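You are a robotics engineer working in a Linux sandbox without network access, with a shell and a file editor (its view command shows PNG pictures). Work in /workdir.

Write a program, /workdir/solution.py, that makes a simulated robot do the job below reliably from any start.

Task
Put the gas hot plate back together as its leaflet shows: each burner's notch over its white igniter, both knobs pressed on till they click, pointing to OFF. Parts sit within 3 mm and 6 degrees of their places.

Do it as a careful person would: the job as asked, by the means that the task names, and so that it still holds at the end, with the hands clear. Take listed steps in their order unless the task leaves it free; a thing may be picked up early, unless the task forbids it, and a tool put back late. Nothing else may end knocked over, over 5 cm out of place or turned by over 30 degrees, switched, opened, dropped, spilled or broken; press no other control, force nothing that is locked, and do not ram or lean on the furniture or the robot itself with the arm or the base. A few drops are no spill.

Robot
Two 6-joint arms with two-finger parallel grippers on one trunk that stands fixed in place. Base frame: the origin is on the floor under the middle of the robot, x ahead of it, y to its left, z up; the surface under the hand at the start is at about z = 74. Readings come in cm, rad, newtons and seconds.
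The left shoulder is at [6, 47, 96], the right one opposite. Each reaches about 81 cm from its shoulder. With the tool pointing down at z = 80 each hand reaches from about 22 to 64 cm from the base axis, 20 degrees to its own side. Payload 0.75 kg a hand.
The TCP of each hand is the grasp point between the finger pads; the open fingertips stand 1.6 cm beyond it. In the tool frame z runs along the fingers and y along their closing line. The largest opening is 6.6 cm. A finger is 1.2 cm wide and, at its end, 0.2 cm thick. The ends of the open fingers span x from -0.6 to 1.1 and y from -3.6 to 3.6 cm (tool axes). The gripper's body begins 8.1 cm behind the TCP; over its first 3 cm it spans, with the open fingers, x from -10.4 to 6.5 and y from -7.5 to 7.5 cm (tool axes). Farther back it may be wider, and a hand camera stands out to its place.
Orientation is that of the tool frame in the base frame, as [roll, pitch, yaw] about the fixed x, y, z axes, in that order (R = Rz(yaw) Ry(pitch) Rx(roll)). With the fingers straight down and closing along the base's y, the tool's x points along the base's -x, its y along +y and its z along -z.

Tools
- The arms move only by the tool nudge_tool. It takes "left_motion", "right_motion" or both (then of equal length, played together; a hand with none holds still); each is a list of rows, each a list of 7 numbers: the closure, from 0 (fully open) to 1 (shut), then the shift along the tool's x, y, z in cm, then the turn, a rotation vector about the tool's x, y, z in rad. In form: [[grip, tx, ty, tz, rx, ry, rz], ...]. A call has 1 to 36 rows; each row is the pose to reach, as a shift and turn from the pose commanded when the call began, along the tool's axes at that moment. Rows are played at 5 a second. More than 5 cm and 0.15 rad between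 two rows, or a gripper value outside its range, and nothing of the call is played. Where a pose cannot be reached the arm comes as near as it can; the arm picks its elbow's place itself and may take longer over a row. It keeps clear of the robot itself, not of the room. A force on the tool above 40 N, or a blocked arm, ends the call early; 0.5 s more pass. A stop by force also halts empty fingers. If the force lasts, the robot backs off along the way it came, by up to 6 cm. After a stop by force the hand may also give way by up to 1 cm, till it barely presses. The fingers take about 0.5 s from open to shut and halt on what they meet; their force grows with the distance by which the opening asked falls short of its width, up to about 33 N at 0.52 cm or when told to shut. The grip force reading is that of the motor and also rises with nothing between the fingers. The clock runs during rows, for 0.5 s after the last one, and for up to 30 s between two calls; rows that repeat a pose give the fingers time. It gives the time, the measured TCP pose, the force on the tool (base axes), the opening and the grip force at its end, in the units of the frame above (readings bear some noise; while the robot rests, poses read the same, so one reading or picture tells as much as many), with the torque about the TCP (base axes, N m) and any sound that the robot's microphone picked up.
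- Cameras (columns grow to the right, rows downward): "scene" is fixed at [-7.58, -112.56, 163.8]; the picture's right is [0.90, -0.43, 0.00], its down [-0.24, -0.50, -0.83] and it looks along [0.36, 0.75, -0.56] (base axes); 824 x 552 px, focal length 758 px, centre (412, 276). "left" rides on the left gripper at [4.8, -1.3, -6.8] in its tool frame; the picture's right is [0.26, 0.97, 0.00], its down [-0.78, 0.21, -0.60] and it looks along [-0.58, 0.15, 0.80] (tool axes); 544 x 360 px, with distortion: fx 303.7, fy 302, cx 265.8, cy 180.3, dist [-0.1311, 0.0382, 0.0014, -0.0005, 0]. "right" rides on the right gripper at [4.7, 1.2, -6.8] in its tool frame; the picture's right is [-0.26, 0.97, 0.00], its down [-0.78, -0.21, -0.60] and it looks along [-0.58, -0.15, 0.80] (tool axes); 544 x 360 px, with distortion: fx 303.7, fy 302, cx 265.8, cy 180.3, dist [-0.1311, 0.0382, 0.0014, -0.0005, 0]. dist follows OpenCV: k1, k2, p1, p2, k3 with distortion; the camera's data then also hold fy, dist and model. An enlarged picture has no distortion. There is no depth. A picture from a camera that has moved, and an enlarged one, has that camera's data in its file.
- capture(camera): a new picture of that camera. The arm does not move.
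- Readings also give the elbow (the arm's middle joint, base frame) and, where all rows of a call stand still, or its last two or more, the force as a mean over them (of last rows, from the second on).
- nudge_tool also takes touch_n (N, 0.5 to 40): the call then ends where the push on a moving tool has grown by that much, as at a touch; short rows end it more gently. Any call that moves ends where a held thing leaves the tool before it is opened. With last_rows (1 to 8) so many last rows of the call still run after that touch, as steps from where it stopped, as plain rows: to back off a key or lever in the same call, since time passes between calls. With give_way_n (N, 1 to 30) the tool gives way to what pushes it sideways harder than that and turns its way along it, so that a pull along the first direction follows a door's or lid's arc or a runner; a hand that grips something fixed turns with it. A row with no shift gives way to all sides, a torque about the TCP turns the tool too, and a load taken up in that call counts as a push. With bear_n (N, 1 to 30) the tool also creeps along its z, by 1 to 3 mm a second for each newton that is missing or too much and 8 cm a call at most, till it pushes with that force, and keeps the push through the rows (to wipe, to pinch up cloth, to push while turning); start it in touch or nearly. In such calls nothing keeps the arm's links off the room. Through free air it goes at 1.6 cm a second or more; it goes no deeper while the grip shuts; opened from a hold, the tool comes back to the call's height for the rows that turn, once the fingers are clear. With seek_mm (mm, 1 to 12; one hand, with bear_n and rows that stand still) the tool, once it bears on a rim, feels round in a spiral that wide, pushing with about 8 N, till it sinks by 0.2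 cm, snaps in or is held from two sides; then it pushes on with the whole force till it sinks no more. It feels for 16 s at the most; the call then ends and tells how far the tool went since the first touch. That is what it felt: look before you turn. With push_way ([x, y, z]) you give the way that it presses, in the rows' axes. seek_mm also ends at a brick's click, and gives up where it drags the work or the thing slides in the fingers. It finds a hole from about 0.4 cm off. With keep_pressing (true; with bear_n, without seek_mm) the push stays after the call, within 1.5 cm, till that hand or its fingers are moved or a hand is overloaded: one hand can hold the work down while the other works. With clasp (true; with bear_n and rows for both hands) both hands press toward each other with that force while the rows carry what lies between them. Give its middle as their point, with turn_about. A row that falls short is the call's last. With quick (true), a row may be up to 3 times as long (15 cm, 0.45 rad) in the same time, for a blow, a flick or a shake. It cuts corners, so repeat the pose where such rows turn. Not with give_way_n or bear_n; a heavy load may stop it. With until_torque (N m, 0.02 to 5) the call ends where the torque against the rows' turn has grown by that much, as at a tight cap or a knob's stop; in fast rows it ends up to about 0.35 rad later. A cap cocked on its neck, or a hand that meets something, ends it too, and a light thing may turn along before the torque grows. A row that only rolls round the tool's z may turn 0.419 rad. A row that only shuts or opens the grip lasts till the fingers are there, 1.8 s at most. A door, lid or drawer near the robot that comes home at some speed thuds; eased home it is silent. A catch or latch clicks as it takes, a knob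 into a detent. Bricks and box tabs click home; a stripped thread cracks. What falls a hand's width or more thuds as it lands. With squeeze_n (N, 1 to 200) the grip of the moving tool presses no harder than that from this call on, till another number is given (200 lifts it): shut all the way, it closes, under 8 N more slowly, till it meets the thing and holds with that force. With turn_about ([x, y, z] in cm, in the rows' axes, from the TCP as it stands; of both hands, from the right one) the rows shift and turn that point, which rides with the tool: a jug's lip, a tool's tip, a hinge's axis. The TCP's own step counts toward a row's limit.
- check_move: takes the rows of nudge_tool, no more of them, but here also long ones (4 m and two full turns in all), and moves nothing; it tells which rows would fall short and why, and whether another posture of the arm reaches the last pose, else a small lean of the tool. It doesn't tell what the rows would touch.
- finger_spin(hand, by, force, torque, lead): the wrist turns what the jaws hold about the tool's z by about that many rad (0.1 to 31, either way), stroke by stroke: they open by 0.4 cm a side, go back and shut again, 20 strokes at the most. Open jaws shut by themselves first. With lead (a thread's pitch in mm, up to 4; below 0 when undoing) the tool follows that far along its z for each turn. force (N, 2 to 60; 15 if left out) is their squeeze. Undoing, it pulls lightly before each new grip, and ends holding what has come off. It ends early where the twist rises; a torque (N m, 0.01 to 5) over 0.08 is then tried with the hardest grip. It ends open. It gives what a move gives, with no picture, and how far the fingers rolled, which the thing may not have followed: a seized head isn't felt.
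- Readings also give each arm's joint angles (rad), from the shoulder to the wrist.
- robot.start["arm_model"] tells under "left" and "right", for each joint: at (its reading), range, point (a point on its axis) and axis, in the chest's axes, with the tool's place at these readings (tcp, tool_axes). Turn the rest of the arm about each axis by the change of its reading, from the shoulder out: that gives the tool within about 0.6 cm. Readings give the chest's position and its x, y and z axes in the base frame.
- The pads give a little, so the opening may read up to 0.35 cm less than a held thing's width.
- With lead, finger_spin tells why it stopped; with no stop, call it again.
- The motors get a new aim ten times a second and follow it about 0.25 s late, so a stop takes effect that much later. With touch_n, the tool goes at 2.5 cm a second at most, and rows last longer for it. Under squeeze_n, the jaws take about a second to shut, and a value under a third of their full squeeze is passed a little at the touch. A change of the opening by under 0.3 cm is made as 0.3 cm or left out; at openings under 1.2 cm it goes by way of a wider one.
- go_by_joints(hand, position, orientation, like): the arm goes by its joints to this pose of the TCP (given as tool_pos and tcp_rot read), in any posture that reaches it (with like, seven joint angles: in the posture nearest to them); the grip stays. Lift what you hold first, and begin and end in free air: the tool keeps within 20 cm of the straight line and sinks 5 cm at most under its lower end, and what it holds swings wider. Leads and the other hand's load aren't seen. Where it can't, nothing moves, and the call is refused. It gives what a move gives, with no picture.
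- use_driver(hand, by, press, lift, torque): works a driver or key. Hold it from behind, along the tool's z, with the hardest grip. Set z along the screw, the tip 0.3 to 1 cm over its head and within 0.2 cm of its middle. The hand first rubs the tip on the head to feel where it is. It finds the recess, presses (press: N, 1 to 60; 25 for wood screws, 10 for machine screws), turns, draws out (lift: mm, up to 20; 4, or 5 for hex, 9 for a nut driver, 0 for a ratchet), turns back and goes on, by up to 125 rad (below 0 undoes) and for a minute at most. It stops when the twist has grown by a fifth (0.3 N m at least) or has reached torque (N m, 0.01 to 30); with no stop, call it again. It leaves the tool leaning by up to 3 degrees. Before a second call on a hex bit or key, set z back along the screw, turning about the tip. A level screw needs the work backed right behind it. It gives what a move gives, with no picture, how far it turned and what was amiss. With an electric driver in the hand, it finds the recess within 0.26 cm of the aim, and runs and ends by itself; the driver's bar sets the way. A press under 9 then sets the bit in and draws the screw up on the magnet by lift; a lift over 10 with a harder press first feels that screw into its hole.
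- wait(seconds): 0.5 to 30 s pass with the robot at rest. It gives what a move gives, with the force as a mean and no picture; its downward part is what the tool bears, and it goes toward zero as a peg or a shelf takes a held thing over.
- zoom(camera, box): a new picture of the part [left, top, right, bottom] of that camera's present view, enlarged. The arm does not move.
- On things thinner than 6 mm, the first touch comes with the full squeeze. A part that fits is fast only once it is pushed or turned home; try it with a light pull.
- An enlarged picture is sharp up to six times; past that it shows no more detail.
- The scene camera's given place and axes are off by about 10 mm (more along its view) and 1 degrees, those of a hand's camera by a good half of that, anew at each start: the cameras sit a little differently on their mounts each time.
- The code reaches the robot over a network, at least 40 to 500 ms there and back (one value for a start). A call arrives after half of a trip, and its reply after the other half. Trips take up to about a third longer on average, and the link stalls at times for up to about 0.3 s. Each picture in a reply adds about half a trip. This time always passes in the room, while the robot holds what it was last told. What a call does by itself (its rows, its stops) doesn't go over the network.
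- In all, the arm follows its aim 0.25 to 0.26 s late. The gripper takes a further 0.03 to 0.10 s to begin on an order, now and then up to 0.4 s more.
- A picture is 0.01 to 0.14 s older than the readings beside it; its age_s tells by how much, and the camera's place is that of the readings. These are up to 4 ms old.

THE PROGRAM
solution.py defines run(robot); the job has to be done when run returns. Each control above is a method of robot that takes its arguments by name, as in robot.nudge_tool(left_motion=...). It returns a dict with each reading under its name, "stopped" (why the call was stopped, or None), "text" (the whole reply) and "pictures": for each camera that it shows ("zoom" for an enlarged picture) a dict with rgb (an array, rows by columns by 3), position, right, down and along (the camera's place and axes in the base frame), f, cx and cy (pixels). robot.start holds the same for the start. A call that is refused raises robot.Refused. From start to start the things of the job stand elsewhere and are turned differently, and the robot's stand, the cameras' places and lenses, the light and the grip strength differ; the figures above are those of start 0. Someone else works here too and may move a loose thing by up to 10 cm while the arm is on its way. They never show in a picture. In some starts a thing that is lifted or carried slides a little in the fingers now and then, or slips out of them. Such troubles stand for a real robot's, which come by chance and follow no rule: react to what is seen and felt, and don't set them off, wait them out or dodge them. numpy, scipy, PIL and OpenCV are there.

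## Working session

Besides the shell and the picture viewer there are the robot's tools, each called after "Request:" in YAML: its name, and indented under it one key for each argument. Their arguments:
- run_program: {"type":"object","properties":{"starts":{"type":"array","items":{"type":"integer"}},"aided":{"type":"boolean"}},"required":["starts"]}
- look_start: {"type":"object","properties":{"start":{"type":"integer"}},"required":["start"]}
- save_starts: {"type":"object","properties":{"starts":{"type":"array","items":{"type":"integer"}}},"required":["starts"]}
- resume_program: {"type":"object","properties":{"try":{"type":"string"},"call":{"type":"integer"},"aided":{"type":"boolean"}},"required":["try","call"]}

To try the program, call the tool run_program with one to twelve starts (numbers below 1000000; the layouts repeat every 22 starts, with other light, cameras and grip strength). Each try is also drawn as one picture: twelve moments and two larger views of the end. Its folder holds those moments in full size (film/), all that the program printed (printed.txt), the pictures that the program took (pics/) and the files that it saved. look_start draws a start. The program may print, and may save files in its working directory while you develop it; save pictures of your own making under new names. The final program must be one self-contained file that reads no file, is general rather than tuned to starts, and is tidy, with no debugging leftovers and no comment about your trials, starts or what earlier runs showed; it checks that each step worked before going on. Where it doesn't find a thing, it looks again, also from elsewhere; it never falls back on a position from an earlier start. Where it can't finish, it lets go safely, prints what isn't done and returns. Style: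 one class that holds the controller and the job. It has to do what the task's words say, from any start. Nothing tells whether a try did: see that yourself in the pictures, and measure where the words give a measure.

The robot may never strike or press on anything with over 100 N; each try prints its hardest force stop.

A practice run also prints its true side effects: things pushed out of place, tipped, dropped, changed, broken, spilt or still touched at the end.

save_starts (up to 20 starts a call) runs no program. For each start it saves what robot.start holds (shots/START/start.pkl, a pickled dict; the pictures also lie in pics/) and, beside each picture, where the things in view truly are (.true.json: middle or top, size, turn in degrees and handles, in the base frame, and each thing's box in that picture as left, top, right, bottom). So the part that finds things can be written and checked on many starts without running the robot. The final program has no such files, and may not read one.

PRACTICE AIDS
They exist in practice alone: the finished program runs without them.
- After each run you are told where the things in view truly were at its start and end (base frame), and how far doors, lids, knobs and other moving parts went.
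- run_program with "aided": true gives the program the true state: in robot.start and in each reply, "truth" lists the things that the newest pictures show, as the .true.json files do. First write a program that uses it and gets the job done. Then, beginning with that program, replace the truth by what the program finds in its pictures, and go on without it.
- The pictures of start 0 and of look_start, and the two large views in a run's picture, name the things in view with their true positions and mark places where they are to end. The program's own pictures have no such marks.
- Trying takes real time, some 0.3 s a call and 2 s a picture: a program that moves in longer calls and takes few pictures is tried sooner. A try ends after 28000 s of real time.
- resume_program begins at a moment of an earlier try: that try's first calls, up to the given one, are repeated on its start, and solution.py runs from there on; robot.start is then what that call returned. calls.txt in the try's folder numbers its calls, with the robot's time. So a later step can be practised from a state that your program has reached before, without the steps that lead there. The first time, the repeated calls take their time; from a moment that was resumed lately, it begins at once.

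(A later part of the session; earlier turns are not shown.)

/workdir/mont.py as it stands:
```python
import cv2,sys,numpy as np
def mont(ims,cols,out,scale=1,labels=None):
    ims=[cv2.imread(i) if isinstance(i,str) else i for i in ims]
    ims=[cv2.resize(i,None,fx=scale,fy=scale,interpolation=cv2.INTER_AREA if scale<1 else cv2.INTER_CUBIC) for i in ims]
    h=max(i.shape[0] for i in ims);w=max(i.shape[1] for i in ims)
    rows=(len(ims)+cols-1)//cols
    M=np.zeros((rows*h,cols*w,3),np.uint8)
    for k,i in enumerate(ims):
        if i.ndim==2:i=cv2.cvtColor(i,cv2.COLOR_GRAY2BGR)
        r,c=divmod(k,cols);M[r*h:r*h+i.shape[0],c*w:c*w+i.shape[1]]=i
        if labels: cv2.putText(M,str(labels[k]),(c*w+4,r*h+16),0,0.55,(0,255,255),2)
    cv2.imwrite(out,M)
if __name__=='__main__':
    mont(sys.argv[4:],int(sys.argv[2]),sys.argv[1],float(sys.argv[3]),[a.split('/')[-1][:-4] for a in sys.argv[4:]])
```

```bash
cd /workdir && sed -n 400,750p src/e_job.py; cat lg.sh; cat lib.py; cat summ.py
```

```text
        return things if without is None else things + [(PLATE, self.plate)]

    def refit(self, part, views, guesses, doubt, pivot=np.eye(4)):
        """Fits a part from each guess (pose, reaches) in turn until one holds; tells whether it was seen."""
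        near = [thing for thing in self.scenery(part) if norm((thing[1] - part.pose)[:3, 3]) < 32]
        fits = []
        for pose, reaches in guesses:
            fits.append(fit(part.kind.shape, pose, views, doubt, reaches, near, pivot))
            fits[-1].score *= min(fits[-1].count / 25, 1)
            if fits[-1].score > 0.8:
                break
        found = max(fits, key=lambda result: result.score)
        self.dump(part, views, doubt, pivot, near, found) #DBG
        if found.score > SEEN:
            spin = yaw_of(inv(found.pose) @ part.pose) if part.kind.turns > 4 else 0
            part.pose = found.pose @ turn(Z, spin)
        self.show(views[-1], part, f"{part.kind.name} {found.score:.2f} {found.count} n{len(fits)}") #DBG
        return found.score > SEEN

    def track(self, part, view, doubt):
        def guesses():
            yield part.pose, NARROW
            yield part.pose, WIDE
            yield slide_onto_edges(part.kind.shape, part.pose, view, 60), WIDE

        return self.refit(part, [view], guesses(), doubt)

    def study(self, part):
        """Looks closely at a part from two sides; tells whether it is there."""
        kind = part.kind
        views = self.look_from_above(middle_of(part), 17 + kind.radius, 2, kind.radius + 2)
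        if not views or not self.refit(part, views, [(part.pose, WIDE)], [1, 1, 1, 0.3, 0.3, 0.3]):
            return False
        if kind.material == BRASS:
            part.pose = face_notch(kind, part.pose, views)
        level = tilt_of(part.pose) < (2 if kind is GRATE else 8) * DEG
        if level:
            part.pose = shift(*part.pose[:3, 3]) @ turn(Z, yaw_of(part.pose))
        tipping = 0.002 if level else 0.1
        return self.refit(part, views, [(part.pose, NARROW)], [0.3, 0.3, 0.3, tipping, tipping, 0.1])

    def measure_held(self, arm, view):
        """Learns how the part lies in the fingers."""
        part, tool, pivot = arm.part, self.tool(arm), arm.planned @ PAD
        tries = [(0, 0, 0), (0, 0, .15), (0, 0, -.15), (0, .2, 0), (0, -.2, 0), (.2, 0, 0), (-.2, 0, 0)]
        poses = [tool @ PAD @ from_vector(arm.slip + [0, 0, 0, *angles]) @ inv(pivot) for angles in tries]
        part.pose = poses[0]
        if not self.refit(part, [view], [(poses[0], NARROW)] + [(pose, WIDE) for pose in poses],
                          [0.2, 0.04, 0.2, 0.03, 0.06, 0.06], pivot):
            raise Trouble(f"the {part.kind.name} has slipped")
        arm.grasp = inv(part.pose) @ tool
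        slip = to_vector(inv(PAD) @ inv(arm.grasp) @ pivot) * [1, 0, 1, 1, 1, 1]
        log(f"      held width {arm.width}", to_vector(inv(PAD) @ inv(arm.grasp) @ pivot).round(3)) #DBG
        if norm((slip - arm.slip) * [1, 1, 1, 4, 4, 4]) > 0.3:
            arm.slip = slip

    def is_seated(self, seat, plate):
        """Whether the part, as last measured, sits in its place."""
        kind = seat.kind
        error = inv(plate @ seat.pose) @ seat.part.pose
        period = 2 * np.pi / kind.turns
        yaw = 0 if kind.turns > 4 else (yaw_of(error) + period / 2) % period - period / 2
        log(f"      seat error", error[:3, 3].round(2), f"tilt {tilt_of(error) / DEG:.1f} yaw {yaw / DEG:.1f}") #DBG
        return (norm(error[:2, 3]) < 0.24 and abs(error[Z, 3]) < 0.22 and tilt_of(error) < 3.5 * DEG
                and abs(yaw) < 4.8 * DEG and (kind is not KNOB or seat.part.clicked))

    # ------------------------------------------------------------ searching

    def survey(self, area):
        """Pictures that between them show the area of the map."""
        views, unseen = [], area.astype(np.float32)
        while len(views) < 10 and unseen.sum() > 0.02 * area.sum():
            cell = np.unravel_index((cv2.blur(unseen, (81, 101)) * cv2.blur(unseen, (9, 9))).argmax(), unseen.shape)
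            point = np.array([MAP_X[cell], MAP_Y[cell], self.board_level()])
            unseen[distance_from(shift(*point)) < 6] = 0
            for view in self.look_from_above(point, 31):
                views.append(view)
                unseen[from_above(view, point[Z])[1] & (distance_from(view.pose) < 22)] = 0
        return views

    def search(self, near=None):
        """Looks for the loose parts, around a pose or all over the board."""
        ahead, aside = MAP_X - self.first_plate[X, 3], MAP_Y - self.first_plate[Y, 3]
        area = (ahead > -27) & (ahead < 12) & (np.abs(aside) < 47) & (heights_of(PLATE, self.plate, 23) == 0)
        views = self.survey(area if near is None else distance_from(near) < 13)
        self.dump_survey(views) #DBG
        self.true_parts(near) #DBG

    # ------------------------------------------------------------ planning

    def turned_seats(self, seat):
        return self.plate @ seat.pose @ turn(Z, np.arange(seat.kind.turns) * 2 * np.pi / seat.kind.turns)

    def free_spots(self, part):
        """Poses on the board where the part can be laid down."""
        board = np.zeros(MAP_X.shape, np.uint8)
        corners = np.transpose(cells_of(np.array(self.board))[::-1])
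        cv2.fillConvexPoly(board, cv2.convexHull(np.int32(corners)), 1)
        free = self.terrain(part) < self.board_level() + 0.1
        inside = cv2.distanceTransform(board, cv2.DIST_L2, 5) * CELL > 0.7 * part.kind.radius
        clear = cv2.distanceTransform(np.uint8(free), cv2.DIST_L2, 5) * CELL > part.kind.radius + 1
        good = (inside & clear)[::10, ::10]
        spots = shift(MAP_X[::10, ::10][good], MAP_Y[::10, ::10][good], self.board_level())
        yaws = [0] if part.kind.turns > 4 else np.arange(0, 2 * np.pi / part.kind.turns, 30 * DEG)
        return (spots[:, None] @ turn(Z, yaws)).reshape(-1, 4, 4)

    def plan(self, part, seat):
        """Arm and grasp for the part, and the spot to take it to if it can't go straight to its seat."""
        grasps, room, options = part.kind.grasps, self.room(part), []

        def costs(arm, poses, some=slice(None)):
            return self.tool_costs(arm, poses[:, None] @ grasps.hands[some], grasps.opening, room)

        def costs_via(spots, ends):
            """For each spot, the best (cost, arm, grasp) among the grasps that suit one end of the way."""
            table = []
            for arm, end in zip(self.arms, ends):
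                for index in np.argsort(end)[:120:len(end) // 500 + 1]:
                    if np.isfinite(end[index]):
                        table.append((end[index] + costs(arm, spots, [index])[:, 0], arm, index))
            return table

        take = [grasps.costs + costs(arm, part.pose[None])[0] for arm in self.arms]
        put = [costs(arm, self.turned_seats(seat)).min(0) for arm in self.arms]
        for arm, total in zip(self.arms, np.add(take, put)):
            options.append((total.min(), arm, total.argmin(), None))
        if min(option[0] for option in options) > 7:
            spots = self.free_spots(part)
            onward = np.min([np.full(len(spots), np.inf)]
                            + [row[0] for row in costs_via(spots, put + grasps.costs)], 0)
            for total, arm, index in costs_via(spots, take) if len(spots) else ():
                options.append((2 + (total + onward).min(), arm, index, spots[(total + onward).argmin()]))
        cost, arm, index, spot = min(options, key=lambda option: option[0])
        log(f"   plan cost {cost:.1f} {arm.name} lean {np.arcsin(grasps.hands[index][2, 0]) / DEG:.0f}", None if spot is None else spot[:2, 3], [round(o[0], 1) for o in options[:2]]) #DBG
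        if not np.isfinite(cost):
            raise Trouble(f"the {part.kind.name} cannot be brought to its place")
        return arm, grasps.hands[index], spot

    def best_for_held(self, arm, poses, extra=0.0):
        """The pose that the held part can be brought to best."""
        costs = extra + self.tool_costs(arm, shift(0, 0, 0.2) @ poses @ arm.grasp, arm.part.kind.grasps.opening, self.room(arm.part))
        if not np.isfinite(costs).any():
            raise Trouble(f"the {arm.part.kind.name} cannot be put down as it is held")
        return poses[costs.argmin()]

    # ------------------------------------------------------------ handling

    def pick(self, arm, part, grasp):
        """Takes a part with the tool at this pose in its frame, and lifts it."""
        kind = part.kind
        hover = kind.height + 1.0 - min(grasp[Z, 3] - TIP_Z, 1)
        arm.up = part.pose[:3, Z] if tilt_of(part.pose) > 10 * DEG else UP

        def target():
            view = self.look(arm, middle_of(part), kind.radius + 1.5)
            if not self.track(part, view, [0.3, 0.3, 0.1, 0.004, 0.004, 0.03]):
                raise Trouble(f"the {kind.name} is no longer where it lay")
            return shift(*hover * arm.up) @ part.pose @ grasp

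        self.travel(arm, shift(*(hover + 1.5) * arm.up) @ part.pose @ grasp)
        goal = shift(*-hover * arm.up) @ self.settle_over(arm, target, PAD[None, :3, 3], 0.14)
        self.set_opening(arm, kind.grasps.opening)
        if self.lower(arm, goal) > 0.35:
            raise Trouble(f"the fingers did not get down around the {kind.name}")
        log("   at grasp", to_vector(inv(goal) @ self.tool(arm)).round(3)) #DBG
        slip = to_vector(inv(self.tool(arm) @ PAD) @ goal @ PAD) * [1, 0, 1, 0, 1, 0]
        self.set_opening(arm, 0)
        log("   width", arm.width) #DBG
        if abs(arm.width - kind.grasps.width) > 0.45:
            raise Trouble(f"the fingers did not close on the {kind.name}")
        arm.part, arm.planned, arm.grasp, arm.slip, arm.up = part, grasp, grasp, slip, UP
        part.clicked = False
        self.rise(arm, 3)
        self.measure_held(arm, self.look(arm))

    def hold_over(self, arm, seat):
        """Lines the held part up just over its seat; gives the tool pose that seats it, or None if the plate has moved."""
        kind = seat.kind
        hover = kind.entry + 0.8
        place = inv(self.plate) @ self.best_for_held(arm, self.turned_seats(seat))

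        def target():
            view = self.look(arm)
            self.measure_held(arm, view)
            plate = self.plate_in(view)
            if plate is None:
                raise PlateMoved("the hot plate is no longer where it stood")
            return shift(0, 0, hover) @ plate @ place @ arm.grasp

        probes = ring(kind.radius if kind.turns <= 4 else 0, 0, 4)
        self.travel(arm, shift(0, 0, hover + 2.5) @ self.plate @ place @ arm.grasp)
        return shift(0, 0, -hover) @ self.settle_over(arm, target, apply(inv(arm.grasp), probes), 0.07)

    def put_on(self, arm, seat):
        """Sets the held part into its seat and lets go."""
        for _ in range(4):
            try:
                goal = self.hold_over(arm, seat)
            except PlateMoved:
                self.follow_plate()
                continue
            clicks = self.clicks
            if self.lower(arm, goal, 0.7) < 0.28:
                if seat.kind is KNOB:
                    self.press(arm, goal) if self.clicks == clicks else None
                    arm.part.clicked = self.clicks > clicks
                return self.release(arm)
            log("   NOT IN") #DBG
            self.rise(arm, 2.5)
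        raise Trouble(f"the {seat.kind.name} does not go into its place")

    def lay_down(self, arm, spot=None):
        """Lays the held part on the board, on the nearest free spot if none is given."""
        if spot is None:
            spots = self.free_spots(arm.part)
            spot = self.best_for_held(arm, spots, 0.1 * norm((spots - self.tool(arm))[:, :2, 3], axis=1))
        goal = spot @ arm.grasp
        self.travel(arm, shift(0, 0, 4) @ goal)
        self.settle_over(arm, lambda: shift(0, 0, 1.5) @ goal, PAD[None, :3, 3], 0.4)
        self.lower(arm, shift(0, 0, -0.1) @ goal)
        self.release(arm)

    def release(self, arm):
        """Takes the push out of the joints, lets go and draws the hand back."""
        part, arm.part = arm.part, None
        self.play(arm, [arm.joints + self.lead(arm, 0)])
        if part:
            part.pose = self.tool(arm) @ inv(arm.grasp)
        self.set_opening(arm, part.kind.grasps.opening if part else arm.width + 1)
        self.rise(arm, 4)
        self.set_opening(arm, FULL_OPENING)
        arm.up = UP

    # ------------------------------------------------------------ the steps

    def choose_part(self, seat):
        """Gives the seat the nearest part of its kind, measured afresh."""
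        near = None
        for attempt in range(4):
            free = [part for part in self.parts if part.kind is seat.kind
                    and all(other is seat or other.part is not part for other in self.seats)]
            if free:
                seat.part = min(free, key=lambda part: norm((part.pose - self.plate @ seat.pose)[:3, 3]))
                if self.study(seat.part):
                    return
                near = None if attempt else seat.part.pose
                self.parts = [part for part in self.parts if part is not seat.part]
            self.search(near)
        raise Trouble(f"no {seat.kind.name} was found")

    def check(self, arm, seat):
        """Whether the picture from where the hand let go shows the part in its seat."""
        view = self.look(arm)
        plate = self.plate_in(view)
        return plate is not None and self.track(seat.part, view, [0.3, 0.3, 0.3, 0.04, 0.04, 0.06]) and self.is_seated(seat, plate)

    def recover(self):
        """Leaves both hands empty, open and in free air."""
        for arm in self.arms:
            if arm.part and abs(arm.width - arm.part.kind.grasps.width) < 0.45 or arm.part and arm.width > 0.5:
                with suppress(Trouble):
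                    self.lay_down(arm)
            if arm.part or arm.opening < FULL_OPENING:
                with suppress(Trouble):
                    self.release(arm)

    def install(self, seat):
        """Carries out one step of the leaflet, trying again after any trouble."""
        for _ in range(7):
            try:
                self.choose_part(seat)
                if self.is_seated(seat, self.plate):
                    return True
                arm, grasp, spot = self.plan(seat.part, seat)
                self.pick(arm, seat.part, grasp)
                if spot is not None:
                    self.lay_down(arm, spot)
                    continue
                self.put_on(arm, seat)
                if self.check(arm, seat):
                    return True
                self.note("check failed") #DBG
            except (Trouble, self.robot.Refused) as trouble:
                print(f"{seat.kind.name}: {trouble}")
                log(f"   TROUBLE {trouble}") #DBG
                self.recover()
        return False

    def run(self):
        try:
            for arm in self.arms:
                self.park(arm)
            self.calibrate()
            self.search()
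            for seat in self.seats:
                log("==", seat.kind.name, seat.pose[Y, 3], self.state["time"]) #DBG
                seat.done = self.install(seat)
                if not seat.done:
                    break
        except (Trouble, self.robot.Refused) as trouble:
            print(trouble)
        self.recover()
        for arm in self.arms:
            with suppress(Trouble, self.robot.Refused):
                self.park(arm)
        left = [seat.kind.name for seat in self.seats if not seat.done]
        print("Not done: " + ", ".join(left) if left else "The hot plate is together.")
    def note(self, text): #DBG
        log("   NOTE", text); print(text) #DBG
    def show(self, view, part, text): #DBG
        self.shown = getattr(self, "shown", 0) + 1 #DBG
        log(f"      [fit{self.shown}] {text}", part.pose[:3, 3].round(2), f"tilt {tilt_of(part.pose) / DEG:.1f} yaw {yaw_of(part.pose) / DEG:.1f}") #DBG
    def pack(self, views): #DBG
        return [dict(png=cv2.imencode(".png", np.uint8(v.image))[1], lens=v.lens, pose=v.pose, free=np.packbits(v.free), mount=v.arm.mount, width=v.arm.width) for v in views] #DBG
    def dump(self, part, views, doubt, pivot, near, found): #DBG
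        names = lambda shape: next((k.name for k, _ in STEPS if k.shape is shape), "plate") #DBG
        pickle.dump(dict(kind=part.kind.name, guess=part.pose, views=self.pack(views), doubt=doubt, pivot=pivot, near=[(names(a), b) for a, b in near], found=found), open(f"fit{getattr(self, 'shown', 0) + 1:03d}.pkl", "wb")) #DBG
    def dump_survey(self, views): #DBG
        self.surveys = getattr(self, "surveys", 0) + 1 #DBG
        log("   SURVEY", self.surveys, len(views)) #DBG
        pickle.dump(dict(views=self.pack(views), plate=self.plate, parts=[(p.kind.name, p.pose) for p in self.parts], truth=self.truth()), open(f"survey{self.surveys}.pkl", "wb")) #DBG
    def truth(self): #DBG
        return self.robot.capture(camera="scene").get("truth") #DBG
    def true_parts(self, near): #DBG
        names = {"burner knob": (KNOB, 90), "drip pan": (PAN, 0), "large burner": (LARGE_BURNER, -90), "small burner": (SMALL_BURNER, -90), "large burner cap": (LARGE_CAP, 0), "small burner cap": (SMALL_CAP, 0), "burner grate": (GRATE, 0)} #DBG
        for t in self.truth() + (self.robot.start["truth"] if not self.parts else []): #DBG
            if t["name"] in names: #DBG
                kind, d = names[t["name"]] #DBG
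                tilt = t["tilt"] * DEG * (1 if kind is GRATE else -1) #DBG
                pose = shift(*t["centre"]) @ turn(Y, tilt) @ turn(Z, (t["yaw"] + d) * DEG) @ shift(0, 0, -kind.height / 2) #DBG
                if not any(p.kind is kind and norm((p.pose - pose)[:3, 3]) < 2.5 for p in self.parts): #DBG
                    self.parts.append(Record(kind=kind, pose=pose, clicked=False)); self.board.append(pose[:2, 3]) #DBG


def middle_of(part):
    return (part.pose @ shift(0, 0, part.kind.height / 2))[:3, 3]


class PlateMoved(Trouble):
    """The hot plate does not show where it stood."""


def run(robot):
    np.set_printoptions(precision=3, suppress=True, linewidth=170) #DBG
    HotPlateJob(robot).run()
#!/bin/bash
# compact log: lg.sh run from to [exclude]
awk "/$2/,/$3/" runs/$1*/log.txt | grep -v "${4:-plate view}" | sed 's/ err \[.*//' | awk '{$1=$1};1' | cut -c1-${5:-110} | paste -sd'|'
import glob
exec(''.join(open(f).read() for f in sorted(glob.glob('/workdir/src/[a-d]_*.py'))))
import pickle,json,time
from mont import mont
np.set_printoptions(precision=2,suppress=True,linewidth=170)
def mklens(p): return Record(focal=np.array([p['f'],p.get('fy',p['f'])]),centre=np.array([p['cx'],p['cy']])-0.5,distortion=np.array(p.get('dist',np.zeros(5)),float))
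def readT(r,h):
    T=shift(*r[h+'_tool_pos']);T[:3,:3]=Rotation.from_euler('xyz',r[h+'_tcp_rot']).as_matrix();return T
def draw(view,items,scale=1,others=()):
    im=cv2.resize((255*(np.float32(view.image)[...,::-1]/255.)**0.7).astype(np.uint8),None,fx=scale,fy=scale,interpolation=cv2.INTER_CUBIC)
    im[~cv2.resize(view.free.astype(np.uint8),im.shape[1::-1],interpolation=0).astype(bool),0]//=2
    for k,(shape,pose) in enumerate(items):
        e=outline(shape,pose,view,[it for j,it in enumerate(items) if j!=k]+list(others))
        if len(e.points):
          for p in (pixels_of(view,apply(pose,e.points))+0.5)*scale-0.5: cv2.circle(im,tuple(np.round(p*16).astype(int)),10,[(0,255,0),(255,255,0),(255,0,255)][k%3],-1,cv2.LINE_AA,4)
    return im
KINDS={k.name:k for k,_ in STEPS}
def load_fit(f):
    d=Record(**pickle.load(open(f,'rb'))); d.kind=KINDS[d.kind]
    d.near=[(PLATE if n=='plate' else KINDS[n].shape,p) for n,p in d.near]
    vs=[]
    for v in d.views:
        im=np.float32(cv2.imdecode(v['png'],1))
        vs.append(Record(image=im,lens=v['lens'],pose=v['pose'],mount=v['mount'],width=v['width'],free=np.unpackbits(v['free'])[:im.shape[0]*im.shape[1]].reshape(im.shape[:2]).astype(bool)))
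    d.views=vs; return d
import json,glob,pickle,sys
ab={'gas hot plate':'HP','drip pan':'pan','large burner':'LB','small burner':'SB','large burner cap':'LC','small burner cap':'SC','burner grate':'gr','burner knob':'kn','hot plate board':'bd'}
for s in list(range(24)):
    T={}
    for f in glob.glob(f'shots/{s}/pics/*.true.json'):
        for t in json.load(open(f))['things']:
            T[(t['name'],tuple(t['centre']))]=t
    o=[]
    for k in sorted(T):
        t=T[k]
        o.append(f"{ab.get(t['name'],t['name'])}({t['centre'][0]:.0f},{t['centre'][1]:.0f}"+(f",y{t['yaw']:.0f}" if t['name'] in('gas hot plate',) else '')+(f",T{t['tilt']}" if t['tilt'] else '')+")")
    d=pickle.load(open(f'shots/{s}/start.pkl','rb'))
    print(s,' '.join(o),'z',[t['foot_top_z'][0] for t in T.values() if t['name']=='gas hot plate'], d['chest position'])
```

```bash
cd /workdir && python summ.py; ls runs/024*; cat runs/024_start1/printed.txt | head -40; grep -n "plan cost\|TROUBLE\|==" runs/024_start1/log.txt | cut -c1-130
```

```text
0 gr(58,-38) gr(62,25,T5) kn(31,-7,T29) kn(37,-8) pan(41,-43) pan(45,28) HP(56,-5,y-89) bd(50,-5) LB(34,14) LC(35,5) SB(36,-28) SC(35,-14) z [75.2] [0.0, -0.02, 96.01]
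1 gr(63,-47) gr(64,26) kn(40,-12) kn(47,-9) pan(42,-47) pan(47,25) HP(62,-11,y-91) bd(56,-11) LB(38,8,T24) LC(44,-0) SB(57,-35) SC(44,-22) z [75.2] [-0.0, 0.0, 96.0]
2 gr(53,-38,T5) gr(56,44,T5) kn(28,-8,T31) kn(30,-1) pan(34,-31) pan(36,37) HP(53,3,y-90) bd(47,3) LB(35,22) LC(34,9) SB(35,-16) SC(35,-8) z [75.2] [-0.01, 0.0, 96.0]
3 gr(66,32) gr(67,-29,T5) kn(36,-5,T35) kn(43,-5) pan(44,35) pan(46,-35) HP(61,-1,y-90) bd(55,-1) LB(38,18) LC(43,9) SB(40,-22) SC(40,-12) z [75.2] [-0.01, -0.02, 96.02]
4 gr(51,31) gr(56,-36) kn(27,2,T27) kn(28,-4,T35) pan(34,30) pan(38,-39) HP(53,-6,y-89) bd(47,-6) LB(34,13) LC(34,4) SB(32,-28) SC(29,-17) z [75.2] [0.01, -0.0, 96.01]
5 gr(55,35) gr(56,-39,T5) kn(33,4) kn(34,-4) pan(32,37) pan(33,-34) HP(53,1,y-89) bd(46,1) LB(34,19) LC(34,11) SB(32,-18) SC(31,-10) z [75.2] [0.01, -0.0, 96.0]
6 gr(66,-37) gr(68,30) kn(38,0,T28) kn(39,-9) pan(45,-35) pan(47,37) HP(63,-4,y-91) bd(57,-4) LB(52,21) LC(42,18) SB(39,-24) SC(44,-15) z [75.2] [-0.02, 0.0, 96.01]
7 gr(52,40,T5) gr(57,-34) kn(27,10,T32) kn(31,-4) pan(36,36) pan(40,-31) HP(53,-2,y88) bd(46,1) LB(34,20) LC(34,11) SB(34,-18) SC(34,-10) z [75.2] [0.01, 0.01, 96.0]
8 gr(56,24) gr(57,-47,T5) kn(33,-13) kn(44,19) pan(35,-44) pan(38,31) HP(54,-7,y-90) bd(47,-7) LB(33,12) LC(36,3) SB(42,-34) SC(31,-27) z [75.2] [-0.0, -0.01, 95.99]
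9 gr(54,-36) gr(54,35,T5) kn(27,17,T30) kn(27,-5,T30) pan(33,36) pan(38,-42) HP(52,-5,y-90) bd(46,-5) LB(59,21) LC(29,6) SB(34,-5) SC(28,-26,T39) soap dispenser leaflet(77,-2) z [75.2] [-0.0, 0.0, 96.0]
10 gr(62,40) gr(62,-37,T5) kn(32,-17,T28) kn(36,4) pan(36,-32) pan(36,41) HP(57,3,y-90) bd(50,3) LB(46,29) LC(36,11) SB(57,-22) SC(34,-4) z [75.2] [-0.01, 0.0, 96.01]
11 gr(58,29) gr(63,-34,T5) kn(31,3,T32) kn(32,-6,T32) pan(37,33) pan(41,-45) HP(56,-5,y-89) bd(50,-5) LB(35,13) LC(38,5) SB(37,-26) SC(41,-15) z [75.2] [-0.02, -0.0, 96.02]
12 gr(54,28) gr(57,-37) kn(32,-9) kn(49,15) pan(33,-44) pan(33,32) HP(53,-8,y-89) bd(46,-8) LB(34,13) LC(32,0) SB(30,-28) SC(35,-20) z [75.2] [-0.01, 0.01, 96.01]
13 gr(60,27,T5) gr(61,-48) kn(33,-19,T27) kn(43,-30) pan(39,-50) pan(42,23) HP(58,-12,y-88) bd(52,-12) LB(39,6) LC(36,-4) SB(37,-31) SC(40,-18) z [75.2] [-0.0, -0.01, 96.01]
14 gr(60,-48) gr(60,23) kn(36,-12) kn(44,-42) pan(39,26) pan(40,-54) HP(58,-14,y-91) bd(51,-14) LB(35,7) LC(40,-4) SB(37,-37) SC(41,-23) z [75.2] [0.02, 0.01, 95.99]
15 gr(53,-43,T5) gr(60,38,T5) kn(31,3,T30) kn(41,-1) pan(35,-42) pan(37,29) HP(56,-3,y-91) bd(50,-3) LB(38,15) LC(38,7) SB(42,-31) SC(33,-11) z [75.2] [0.0, -0.01, 95.99]
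16 gr(61,28) gr(61,-44,T4) kn(36,-16) kn(37,-2) pan(36,-44) pan(38,32) HP(56,-4,y-89) bd(50,-4) LB(38,14) LC(38,5) SB(56,-30) SC(38,-23) z [75.2] [0.0, 0.0, 95.99]
17 gr(58,-22) gr(59,49,T5) kn(31,13,T29) kn(33,4) pan(40,47) pan(42,-24) HP(56,9,y-91) bd(50,9) LB(36,29) LC(40,20) SB(33,-10) SC(38,-3) z [75.2] [-0.01, 0.01, 96.0]
18 gr(58,31) gr(58,-46) kn(50,18) kn(53,-32) pan(37,-38) pan(40,30) HP(56,-7,y-91) bd(50,-7) LB(34,11) LC(38,3) SB(33,-26) SC(39,-18) z [75.2] [0.01, -0.01, 96.0]
19 gr(51,44) gr(56,-32,T5) kn(27,0,T31) kn(52,31) pan(32,41) pan(37,-29) HP(52,8,y-90) bd(46,8) LB(35,28) LC(34,14) SB(28,-11) SC(34,1) z [75.2] [0.01, -0.0, 95.99]
20 gr(59,20) gr(59,-52) kn(35,-8) kn(55,-34) pan(38,-46) pan(44,21) HP(57,-11,y-90) bd(51,-11) LB(38,8) LC(39,-1) SB(33,-29,T30) SC(40,-18) z [75.2] [0.0, 0.02, 96.0]
21 gr(59,-24) gr(60,35) kn(36,8) kn(48,-18) pan(41,-30) pan(45,44) HP(58,6,y-92) bd(52,6) LB(35,31) LC(34,15) SB(39,-13) SC(38,-5) z [75.2] [0.02, -0.0, 96.0]
22 gr(58,-38) gr(62,25,T5) kn(31,-7,T29) kn(37,-8) pan(41,-43) pan(45,28) HP(56,-5,y-89) bd(50,-5) LB(34,14) LC(35,5) SB(36,-28) SC(35,-14) z [75.2] [-0.0, 0.0, 96.0]
23 gr(63,-47) gr(64,26) kn(40,-12) kn(47,-9) pan(42,-47) pan(47,25) HP(62,-11,y-91) bd(56,-11) LB(38,8,T24) LC(44,-0) SB(57,-35) SC(44,-22) z [75.2] [0.01, 0.01, 96.0]
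runs/024_start0:
calls.txt
film
film.png
fit001.pkl
fit002.pkl
fit003.pkl
fit004.pkl
fit005.pkl
fit006.pkl
fit007.pkl
fit008.pkl
fit009.pkl
fit010.pkl
fit011.pkl
fit012.pkl
fit013.pkl
fit014.pkl
fit015.pkl
fit016.pkl
fit017.pkl
fit018.pkl
fit019.pkl
fit020.pkl
fit021.pkl
fit022.pkl
fit023.pkl
fit024.pkl
fit025.pkl
fit026.pkl
fit027.pkl
fit028.pkl
fit029.pkl
fit030.pkl
fit031.pkl
fit032.pkl
fit033.pkl
fit034.pkl
fit035.pkl
fit036.pkl
fit037.pkl
fit038.pkl
fit039.pkl
fit040.pkl
fit041.pkl
fit042.pkl
fit043.pkl
fit044.pkl
fit045.pkl
fit046.pkl
fit047.pkl
fit048.pkl
fit049.pkl
fit050.pkl
fit051.pkl
fit052.pkl
fit053.pkl
fit054.pkl
fit055.pkl
fit056.pkl
fit057.pkl
fit058.pkl
fit059.pkl
fit060.pkl
fit061.pkl
fit062.pkl
fit063.pkl
fit064.pkl
fit065.pkl
fit066.pkl
fit067.pkl
fit068.pkl
fit069.pkl
fit070.pkl
fit071.pkl
fit072.pkl
fit073.pkl
fit074.pkl
fit075.pkl
fit076.pkl
fit077.pkl
fit078.pkl
fit079.pkl
fit080.pkl
fit081.pkl
fit082.pkl
fit083.pkl
fit084.pkl
fit085.pkl
fit086.pkl
fit087.pkl
fit088.pkl
fit089.pkl
fit090.pkl
fit091.pkl
fit092.pkl
fit093.pkl
fit094.pkl
fit095.pkl
fit096.pkl
fit097.pkl
fit098.pkl
fit099.pkl
fit100.pkl
fit101.pkl
fit102.pkl
fit103.pkl
fit104.pkl
fit105.pkl
fit106.pkl
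fit107.pkl
fit108.pkl
fit109.pkl
fit110.pkl
fit111.pkl
fit112.pkl
fit113.pkl
fit114.pkl
fit115.pkl
fit116.pkl
fit117.pkl
fit118.pkl
fit119.pkl
fit120.pkl
fit121.pkl
fit122.pkl
fit123.pkl
fit124.pkl
fit125.pkl
fit126.pkl
fit127.pkl
fit128.pkl
fit129.pkl
log.txt
pics
printed.txt
solution.py
survey1.pkl

runs/024_start1:
calls.txt
film
film.png
fit001.pkl
fit002.pkl
fit003.pkl
fit004.pkl
fit005.pkl
fit006.pkl
fit007.pkl
fit008.pkl
fit009.pkl
fit010.pkl
fit011.pkl
fit012.pkl
fit013.pkl
fit014.pkl
fit015.pkl
fit016.pkl
fit017.pkl
fit018.pkl
fit019.pkl
fit020.pkl
fit021.pkl
fit022.pkl
fit023.pkl
fit024.pkl
fit025.pkl
fit026.pkl
fit027.pkl
fit028.pkl
fit029.pkl
fit030.pkl
fit031.pkl
fit032.pkl
fit033.pkl
fit034.pkl
fit035.pkl
fit036.pkl
fit037.pkl
fit038.pkl
fit039.pkl
fit040.pkl
fit041.pkl
fit042.pkl
fit043.pkl
fit044.pkl
fit045.pkl
fit046.pkl
fit047.pkl
fit048.pkl
fit049.pkl
fit050.pkl
fit051.pkl
fit052.pkl
fit053.pkl
fit054.pkl
fit055.pkl
fit056.pkl
fit057.pkl
fit058.pkl
fit059.pkl
fit060.pkl
fit061.pkl
fit062.pkl
fit063.pkl
fit064.pkl
fit065.pkl
fit066.pkl
fit067.pkl
fit068.pkl
fit069.pkl
fit070.pkl
fit071.pkl
fit072.pkl
fit073.pkl
fit074.pkl
fit075.pkl
fit076.pkl
fit077.pkl
fit078.pkl
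fit079.pkl
fit080.pkl
fit081.pkl
fit082.pkl
fit083.pkl
fit084.pkl
fit085.pkl
fit086.pkl
log.txt
pics
printed.txt
solution.py
survey1.pkl
survey2.pkl

runs/024_start18:
calls.txt
film
film.png
fit001.pkl
fit002.pkl
fit003.pkl
fit004.pkl
fit005.pkl
fit006.pkl
fit007.pkl
fit008.pkl
fit009.pkl
fit010.pkl
fit011.pkl
fit012.pkl
fit013.pkl
fit014.pkl
fit015.pkl
fit016.pkl
fit017.pkl
fit018.pkl
fit019.pkl
fit020.pkl
fit021.pkl
fit022.pkl
fit023.pkl
fit024.pkl
fit025.pkl
fit026.pkl
fit027.pkl
fit028.pkl
fit029.pkl
fit030.pkl
fit031.pkl
fit032.pkl
fit033.pkl
fit034.pkl
fit035.pkl
fit036.pkl
fit037.pkl
fit038.pkl
fit039.pkl
fit040.pkl
fit041.pkl
fit042.pkl
fit043.pkl
fit044.pkl
fit045.pkl
fit046.pkl
fit047.pkl
fit048.pkl
fit049.pkl
fit050.pkl
fit051.pkl
fit052.pkl
fit053.pkl
fit054.pkl
fit055.pkl
fit056.pkl
fit057.pkl
fit058.pkl
fit059.pkl
fit060.pkl
fit061.pkl
fit062.pkl
fit063.pkl
fit064.pkl
fit065.pkl
fit066.pkl
fit067.pkl
fit068.pkl
fit069.pkl
fit070.pkl
fit071.pkl
fit072.pkl
fit073.pkl
fit074.pkl
fit075.pkl
fit076.pkl
fit077.pkl
fit078.pkl
fit079.pkl
fit080.pkl
fit081.pkl
fit082.pkl
fit083.pkl
fit084.pkl
fit085.pkl
fit086.pkl
fit087.pkl
fit088.pkl
fit089.pkl
fit090.pkl
fit091.pkl
fit092.pkl
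fit093.pkl
fit094.pkl
fit095.pkl
fit096.pkl
fit097.pkl
fit098.pkl
fit099.pkl
fit100.pkl
fit101.pkl
fit102.pkl
fit103.pkl
fit104.pkl
fit105.pkl
fit106.pkl
fit107.pkl
fit108.pkl
fit109.pkl
fit110.pkl
fit111.pkl
fit112.pkl
fit113.pkl
fit114.pkl
fit115.pkl
fit116.pkl
fit117.pkl
fit118.pkl
fit119.pkl
fit120.pkl
fit121.pkl
fit122.pkl
fit123.pkl
fit124.pkl
fit125.pkl
fit126.pkl
fit127.pkl
fit128.pkl
fit129.pkl
fit130.pkl
fit131.pkl
fit132.pkl
fit133.pkl
fit134.pkl
fit135.pkl
fit136.pkl
fit137.pkl
fit138.pkl
fit139.pkl
log.txt
pics
printed.txt
solution.py
survey1.pkl
survey2.pkl
survey3.pkl
survey4.pkl

runs/024_start7:
calls.txt
film
film.png
fit001.pkl
fit002.pkl
fit003.pkl
fit004.pkl
fit005.pkl
fit006.pkl
fit007.pkl
fit008.pkl
fit009.pkl
fit010.pkl
fit011.pkl
fit012.pkl
fit013.pkl
fit014.pkl
fit015.pkl
fit016.pkl
fit017.pkl
fit018.pkl
fit019.pkl
fit020.pkl
fit021.pkl
fit022.pkl
fit023.pkl
fit024.pkl
fit025.pkl
fit026.pkl
fit027.pkl
fit028.pkl
fit029.pkl
fit030.pkl
fit031.pkl
fit032.pkl
fit033.pkl
log.txt
pics
printed.txt
solution.py
survey1.pkl
survey2.pkl
knob: the knob is no longer where it lay
Not done: large burner, small burner, large cap, small cap, grate, grate
25:== knob 9.5 566.1
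29:   plan cost 5.3 right lean 16 [ 50. -35.] [np.float64(inf), np.float64(inf)]
48:   plan cost 3.4 right lean 40 None [np.float64(inf), np.float64(3.4)]
86:== knob -9.5 732.6
90:   plan cost 0.6 right lean 13 None [np.float64(inf), np.float64(0.6)]
92:   TROUBLE the knob is no longer where it lay
98:   plan cost 2.9 right lean -5 None [np.float64(inf), np.float64(2.9)]
127:== drip pan 9.5 904.0
131:   plan cost 4.1 left lean 41 None [np.float64(4.1), np.float64(inf)]
159:== drip pan -9.5 1015.4
163:   plan cost 0.5 right lean 13 None [np.float64(inf), np.float64(0.5)]
192:== large burner 9.5 1131.9
196:   plan cost 10.6 right lean 25 [ 45. -45.] [np.float64(inf), np.float64(inf)]
211:   plan cost 9.7 right lean 19 [ 45. -45.] [np.float64(inf), np.float64(inf)]
227:   plan cost 9.7 right lean 19 [ 45. -45.] [np.float64(inf), np.float64(inf)]
243:   plan cost 9.7 right lean 19 [ 45. -45.] [np.float64(inf), np.float64(inf)]
259:   plan cost 9.7 right lean 19 [ 45. -45.] [np.float64(inf), np.float64(inf)]
277:   plan cost 9.7 right lean 19 [ 45. -45.] [np.float64(inf), np.float64(inf)]
294:   plan cost 9.7 right lean 19 [ 45. -45.] [np.float64(inf), np.float64(inf)]
```

```bash
cd /workdir && for s in 7 0 18; do echo "--- $s"; grep -n "plan cost\|TROUBLE\|==\|STOP" runs/024_start$s/log.txt | cut -c1-170; done
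```

```text
--- 7
25:== knob 9.5 585.0
29:   plan cost 4.5 right lean 28 None [np.float64(inf), np.float64(4.5)]
31:   TROUBLE the knob is no longer where it lay
37:   plan cost 5.2 left lean -2 [35.  5.] [np.float64(inf), np.float64(inf)]
56:   plan cost 2.4 right lean 34 None [np.float64(inf), np.float64(2.4)]
95:== knob -9.5 902.7
99:   plan cost inf left lean -20 None [np.float64(inf), np.float64(inf)]
100:   TROUBLE the knob cannot be brought to its place
104:   plan cost inf left lean -20 None [np.float64(inf), np.float64(inf)]
105:   TROUBLE the knob cannot be brought to its place
109:   plan cost inf left lean -20 None [np.float64(inf), np.float64(inf)]
110:   TROUBLE the knob cannot be brought to its place
114:   plan cost inf left lean -20 None [np.float64(inf), np.float64(inf)]
115:   TROUBLE the knob cannot be brought to its place
119:   plan cost inf left lean -20 None [np.float64(inf), np.float64(inf)]
120:   TROUBLE the knob cannot be brought to its place
124:   plan cost inf left lean -20 None [np.float64(inf), np.float64(inf)]
125:   TROUBLE the knob cannot be brought to its place
129:   plan cost inf left lean -20 None [np.float64(inf), np.float64(inf)]
130:   TROUBLE the knob cannot be brought to its place
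--- 0
25:== knob 9.5 548.7
29:   plan cost 1.3 left lean 25 None [np.float64(1.3), np.float64(inf)]
67:== knob -9.5 674.9
71:   plan cost 0.5 right lean 19 None [np.float64(inf), np.float64(0.5)]
108:== drip pan 9.5 779.6
112:   plan cost 0.8 left lean 18 None [np.float64(0.8), np.float64(inf)]
136:== drip pan -9.5 886.5
140:   plan cost 0.5 right lean 10 None [np.float64(inf), np.float64(0.5)]
164:== large burner 9.5 979.9
168:   plan cost 2.3 left lean 28 None [np.float64(2.3), np.float64(inf)]
198:   TROUBLE the large burner cannot be put down as it is held
207:   plan cost 1.9 left lean 31 None [np.float64(1.9), np.float64(inf)]
262:   TROUBLE the left hand could not be lined up
269:   plan cost 1.8 left lean 31 None [np.float64(1.8), np.float64(inf)]
307:== small burner -9.5 1397.9
311:   plan cost 2.3 right lean 31 None [np.float64(inf), np.float64(2.3)]
338:== large cap 9.5 1506.0
342:   plan cost 3.5 left lean 28 None [np.float64(3.5), np.float64(6.5)]
366:== small cap -9.5 1609.8
370:   plan cost 1.8 right lean 22 None [np.float64(inf), np.float64(1.8)]
399:== grate 9.5 1715.9
403:   plan cost 1.7 left lean 22 None [np.float64(1.7), np.float64(inf)]
442:== grate -9.5 1824.1
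446:   plan cost 1.0 right lean 16 None [np.float64(inf), np.float64(1.0)]
--- 18
25:== knob 9.5 613.9
29:   plan cost 1.6 left lean 19 None [np.float64(1.6), np.float64(inf)]
68:== knob -9.5 738.0
72:   plan cost 0.4 right lean 4 None [np.float64(inf), np.float64(0.4)]
115:== drip pan 9.5 868.0
119:   plan cost 1.0 left lean 21 None [np.float64(1.0), np.float64(inf)]
144:== drip pan -9.5 974.4
151:   plan cost 0.6 right lean 13 None [np.float64(inf), np.float64(0.6)]
175:== large burner 9.5 1124.1
179:   plan cost 2.9 left lean 31 None [np.float64(2.9), np.float64(inf)]
202:      STOP stopped in row 4 (left hand): the force on the tool passed its limit at 40 N (the readings are from after the stop); the commanded pose is now the measured
203:      STOP stopped in row 3 (left hand): the force on the tool passed its limit at 40 N (the readings are from after the stop); the commanded pose is now the measured
204:      STOP stopped in row 3 (left hand): the force on the tool passed its limit at 40 N (the readings are from after the stop); the commanded pose is now the measured
205:      STOP stopped in row 4 (left hand): the force on the tool passed its limit at 40 N (the readings are from after the stop); the commanded pose is now the measured
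206:      STOP stopped in row 3 (left hand): the force on the tool passed its limit at 40 N (the readings are from after the stop); the commanded pose is now the measured
207:      STOP stopped in row 3 (left hand): the force on the tool passed its limit at 40 N (the readings are from after the stop); the commanded pose is now the measured
216:   TROUBLE the left hand could not be lined up
217:      STOP stopped in row 6 (left hand): the force on the tool passed its limit at 40 N (the readings are from after the stop); the commanded pose is now the measured
218:      STOP stopped in row 6 (left hand): the force on the tool passed its limit at 40 N (the readings are from after the stop); the commanded pose is now the measured
226:   plan cost 2.6 left lean 31 None [np.float64(2.6), np.float64(inf)]
256:      STOP stopped in row 4 (left hand): the force on the tool passed its limit at 40 N (the readings are from after the stop); the commanded pose is now the measured
257:      STOP stopped in row 5 (left hand): the force on the tool passed its limit at 40 N (the readings are from after the stop); the commanded pose is now the measured
258:      STOP stopped in row 7 (left hand): the force on the tool passed its limit at 40 N (the readings are from after the stop); the commanded pose is now the measured
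259:      STOP stopped in row 6 (left hand): the force on the tool passed its limit at 40 N (the readings are from after the stop); the commanded pose is now the measured
260:      STOP stopped in row 5 (left hand): the force on the tool passed its limit at 40 N (the readings are from after the stop); the commanded pose is now the measured
265:   TROUBLE the left hand could not be lined up
266:      STOP stopped in row 9 (left hand): the force on the tool passed its limit at 40 N (the readings are from after the stop); the commanded pose is now the measured
267:      STOP stopped in row 7 (left hand): the force on the tool passed its limit at 40 N (the readings are from after the stop); the commanded pose is now the measured
268:      STOP stopped in row 7 (left hand): the force on the tool passed its limit at 40 N (the readings are from after the stop); the commanded pose is now the measured
269:      STOP stopped in row 7 (left hand): the force on the tool passed its limit at 40 N (the readings are from after the stop); the commanded pose is now the measured
270:      STOP stopped in row 8 (left hand): the force on the tool passed its limit at 40 N (the readings are from after the stop); the commanded pose is now the measured
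271:      STOP stopped in row 7 (left hand): the force on the tool passed its limit at 40 N (the readings are from after the stop); the commanded pose is now the measured
278:   plan cost 3.3 left lean 37 None [np.float64(3.3), np.float64(inf)]
300:== small burner -9.5 1577.9
304:   plan cost 1.9 right lean 31 None [np.float64(inf), np.float64(1.9)]
330:== large cap 9.5 1684.0
334:   plan cost 3.1 left lean 34 None [np.float64(3.1), np.float64(4.9)]
336:   TROUBLE the large cap is no longer where it lay
342:   plan cost 2.8 left lean 37 None [np.float64(2.8), np.float64(4.8)]
369:== small cap -9.5 1856.3
373:   plan cost 2.0 right lean 22 None [np.float64(inf), np.float64(2.0)]
405:== grate 9.5 1977.2
409:   plan cost 2.0 left lean 28 None [np.float64(2.0), np.float64(inf)]
467:== grate -9.5 2122.6
471:   plan cost 0.9 right lean 13 None [np.float64(inf), np.float64(0.9)]
```

```bash
cd /workdir && sed -n 164,306p runs/024_start0/log.txt | grep -v "  plate \|lower" | awk '{$1=$1};1' | cut -c1-120
```

```text
== large burner 9.5 979.9
[fit40] large burner 0.91 380 n1 [33.48 13.65 75.18] tilt 1.8 yaw -13.6
[fit41] large burner 0.92 389 n1 [33.5 13.68 75.21] tilt 0.0 yaw -13.1
seat error [23.96 -9.56 -6.34] tilt 0.0 yaw 165.6
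plan cost 2.3 left lean 28 None [np.float64(2.3), np.float64(inf)]
[fit42] large burner 0.82 161 n1 [33.51 13.68 75.23] tilt 0.0 yaw -12.8
[fit43] large burner 0.81 159 n1 [33.51 13.66 75.25] tilt 0.0 yaw -12.6
settle 0 miss 0.12 h 0.12 err [-0.02 -0.12 0.49 0.23 -0.45 0.06]
at grasp [-0.057 -0.026 0.097 -0.006 0.007 0.003]
width 5.54
[fit44] large burner 0.86 149 n1 [33.8 13.32 78.38] tilt 1.0 yaw -12.7
held width 5.54 [ 0.069 0.021 -0.169 0.001 -0.007 -0.004]
[fit45] large burner 0.73 127 n8 [57.45 4.59 85.85] tilt 0.5 yaw -179.5
held width 5.54 [ 0.08 0.008 -0.126 -0.001 -0.004 0.004]
[fit46] large burner 0.76 131 n8 [57.56 4.61 83.66] tilt 0.5 yaw -178.6
held width 5.54 [ 0.092 0.012 -0.141 -0.001 -0.006 -0.001]
settle 0 miss 0.18 h -0.25 err [-0.03 -0.1 -0.25 -0.15 -0.03 0.14]
[fit47] large burner 0.75 129 n8 [57.57 4.61 83.68] tilt 0.2 yaw -178.7
held width 5.54 [ 0.094 0.012 -0.142 -0.001 -0.006 -0. ]
settle 1 miss 0.16 h -0.24 err [-0.08 0.15 -0.72 0.01 0.41 -0.07]
[fit48] large burner 0.77 133 n8 [57.9 4.4 83.9] tilt 11.1 yaw -177.8
held width 5.54 [ 0.081 0.021 -0.174 0.001 0.188 -0.017]
settle 2 miss 0.33 h -0.19 err [ 0.02 -0.23 0.31 0.01 -0.07 -0.1 ]
[fit49] large burner 0.87 152 n1 [57.11 5.08 83.74] tilt 1.0 yaw -177.1
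held width 5.54 [ 0.1 0.018 -0.203 0.004 0.18 -0.039]
FOLLOWED plate [55.13 -4.9 80.95] 1.259739249528762
TROUBLE the large burner cannot be put down as it is held
settle 0 miss 0.03 h 0.09 err [-0.02 0.21 -0.2 0.05 0.09 0.11]
[fit50] large burner 0.88 368 n1 [47.55 24.96 75.21] tilt 2.5 yaw 91.4
[fit51] large burner 0.91 381 n1 [47.6 24.97 75.23] tilt 0.0 yaw 90.6
seat error [ 9.67 -20.52 -6.32] tilt 0.0 yaw -90.7
plan cost 1.9 left lean 31 None [np.float64(1.9), np.float64(inf)]
[fit52] large burner 0.89 175 n1 [47.59 25. 75.23] tilt 0.0 yaw 90.3
[fit53] large burner 0.86 170 n1 [47.59 25.01 75.24] tilt 0.0 yaw 90.1
settle 0 miss 0.20 h 0.19 err [-0.05 0.06 0.36 0.03 -0.12 0.23]
[fit54] large burner 0.86 170 n1 [47.58 25. 75.24] tilt 0.0 yaw 90.0
settle 1 miss 0.10 h 0.02 err [ 0.08 0.03 0.02 0.1 -0.13 0.11]
at grasp [-0.021 0.157 0.117 -0.003 0.001 -0.003]
width 5.54
[fit55] large burner 0.84 145 n1 [47.65 25.17 78.22] tilt 0.2 yaw 90.0
held width 5.54 [ 0.048 0.015 -0.183 -0.001 0.005 0.003]
[fit56] large burner 0.78 135 n8 [57.75 4.88 85.84] tilt 10.2 yaw -177.3
held width 5.54 [ 0.037 0.019 -0.165 0.002 0.194 -0.019]
[fit57] large burner 0.86 150 n1 [57.52 4.9 82.87] tilt 1.0 yaw -178.1
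held width 5.54 [ 0.093 0.014 -0.244 0.002 0.189 -0.027]
settle 0 miss 0.47 h -1.05 err [ 0.01 2.46 -6.9 0.26 3.62 -0.74]
[fit58] large burner 0.82 142 n1 [57.48 4.65 83.77] tilt 0.6 yaw -178.3
held width 5.54 [ 0.082 0.01 -0.215 0.003 0.189 -0.028]
settle 1 miss 0.38 h -0.17 err [-0.06 1.67 -3.43 -0.14 1.14 -0.57]
[fit59] large burner 0.79 138 n8 [57.61 4.8 83.77] tilt 0.3 yaw -178.5
held width 5.54 [ 0.085 0.01 -0.212 0.003 0.19 -0.027]
settle 2 miss 0.29 h -0.15 err [ -0.03 5.53 -11.42 0.4 5.74 -1.04]
[fit60] large burner 0.82 142 n1 [57.59 4.65 84.26] tilt 0.2 yaw -178.7
held width 5.54 [ 0.081 0.012 -0.228 0.002 0.189 -0.029]
settle 3 miss 0.22 h 0.33 err [-0.04 3.66 -6.75 0.05 3.28 -0.38]
[fit61] large burner 0.82 143 n1 [57.46 4.79 83.86] tilt 0.3 yaw -178.5
held width 5.54 [ 0.081 0.014 -0.231 0.002 0.189 -0.028]
settle 4 miss 0.41 h -0.08 err [-0.01 4.24 -8.55 0.05 4.06 -0.87]
[fit62] large burner 0.81 141 n1 [57.37 4.88 83.87] tilt 0.2 yaw -178.5
held width 5.54 [ 0.081 0.013 -0.228 0.002 0.189 -0.028]
settle 5 miss 0.52 h -0.06 err [ -0.01 5.35 -10.78 0.13 5.21 -1.03]
[fit63] large burner 0.83 144 n1 [57.22 5.13 84.09] tilt 0.2 yaw -178.4
held width 5.54 [ 0.069 0.016 -0.23 0.002 0.189 -0.029]
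settle 6 miss 0.75 h 0.15 err [ 0.03 7.73 -15.11 0.33 7.51 -1.32]
[fit64] large burner 0.83 144 n1 [56.87 5.49 83.92] tilt 0.1 yaw -178.5
held width 5.54 [ 0.06 0.018 -0.235 0.002 0.191 -0.028]
settle 7 miss 1.23 h 0.01 err [ 0.04 9.23 -18.36 0.51 9.06 -1.61]
[fit65] large burner 0.82 141 n6 [55.74 6.22 83.41] tilt 11.0 yaw -179.7
held width 5.54 [ 0.086 0.011 -0.223 -0.003 0.005 -0.004]
settle 8 miss 2.64 h -0.38 err [ -0.04 13.57 -27.75 0.62 13.75 -2.45]
[fit66] large burner 0.86 142 n1 [60.47 3.24 84.17] tilt 1.3 yaw -175.9
held width 5.54 [ 0.103 0.012 -0.261 -0.004 0.01 0.002]
settle 9 miss 3.16 h 0.23 err [ 0.02 -14.78 29.37 0.03 -14.87 1.23]
TROUBLE the left hand could not be lined up
settle 0 miss 0.14 h 0.12 err [-0.08 0.04 0.19 0.02 0. 0.13]
[fit67] large burner 0.96 382 n1 [47.32 19.91 75.25] tilt 1.8 yaw 90.5
[fit68] large burner 0.96 382 n1 [47.36 19.9 75.25] tilt 0.0 yaw 89.8
seat error [ 10.02 -15.46 -6.3 ] tilt 0.0 yaw -91.5
plan cost 1.8 left lean 31 None [np.float64(1.8), np.float64(inf)]
[fit69] large burner 0.88 174 n1 [47.4 19.88 75.25] tilt 0.0 yaw 89.7
[fit70] large burner 0.88 173 n1 [47.4 19.88 75.26] tilt 0.0 yaw 89.6
settle 0 miss 0.14 h 0.13 err [-0.01 -0.07 0.41 -0.05 -0.3 0.08]
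at grasp [ 0.029 0.068 0.11 -0.001 0.002 0.001]
width 5.47
[fit71] large burner 0.88 152 n1 [47.5 20.04 78.3 ] tilt 0.4 yaw 89.2
held width 5.47 [-0.017 0.022 -0.148 0.001 -0. -0.002]
[fit72] large burner 0.84 146 n5 [57.71 4.83 85.87] tilt 10.6 yaw -177.7
held width 5.47 [-0.013 0.02 -0.146 0.003 0.196 -0.018]
[fit73] large burner 0.88 153 n1 [57.44 4.79 83.22] tilt 1.1 yaw -177.6
held width 5.51 [ 0.023 0.018 -0.171 0.005 0.192 -0.038]
settle 0 miss 0.44 h -0.69 err [-0.1 0.59 -2.39 0.17 0.87 -0.24]
[fit74] large burner 0.88 152 n1 [57.72 4.75 83.55] tilt 0.3 yaw -178.6
held width 5.51 [ 0.021 0.018 -0.161 0.006 0.192 -0.037]
settle 1 miss 0.19 h -0.37 err [ 0.07 0.46 -1.53 0.07 0.73 -0.12]
[fit75] large burner 0.88 153 n1 [57.72 4.74 82.88] tilt 0.8 yaw -178.5
held width 5.47 [ 0.015 0.02 -0.161 0.006 0.192 -0.041]
settle 2 miss 0.22 h -1.01 err [ 0.05 -0.56 -0.73 0.07 0.6 0.02]
[fit76] large burner 0.89 155 n1 [57.71 4.54 84.16] tilt 0.2 yaw -178.5
held width 5.47 [ 0.018 0.015 -0.154 0.006 0.19 -0.041]
settle 3 miss 0.11 h 0.24 err [-0.06 0.2 0.12 -0.03 -0.41 -0.22]
[fit77] large burner 0.87 152 n1 [57.81 4.54 83.7 ] tilt 0.0 yaw -178.9
held width 5.47 [ 0.026 0.018 -0.159 0.006 0.191 -0.04 ]
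settle 4 miss 0.04 h -0.22 err [ 0.06 0.13 -0.69 -0.21 0.56 0.22]
[fit78] large burner 0.90 177 n1 [57.89 4.48 81.8 ] tilt 0.5 yaw -179.2
seat error [-0.07 0.05 0.17] tilt 0.5 yaw -0.5
```

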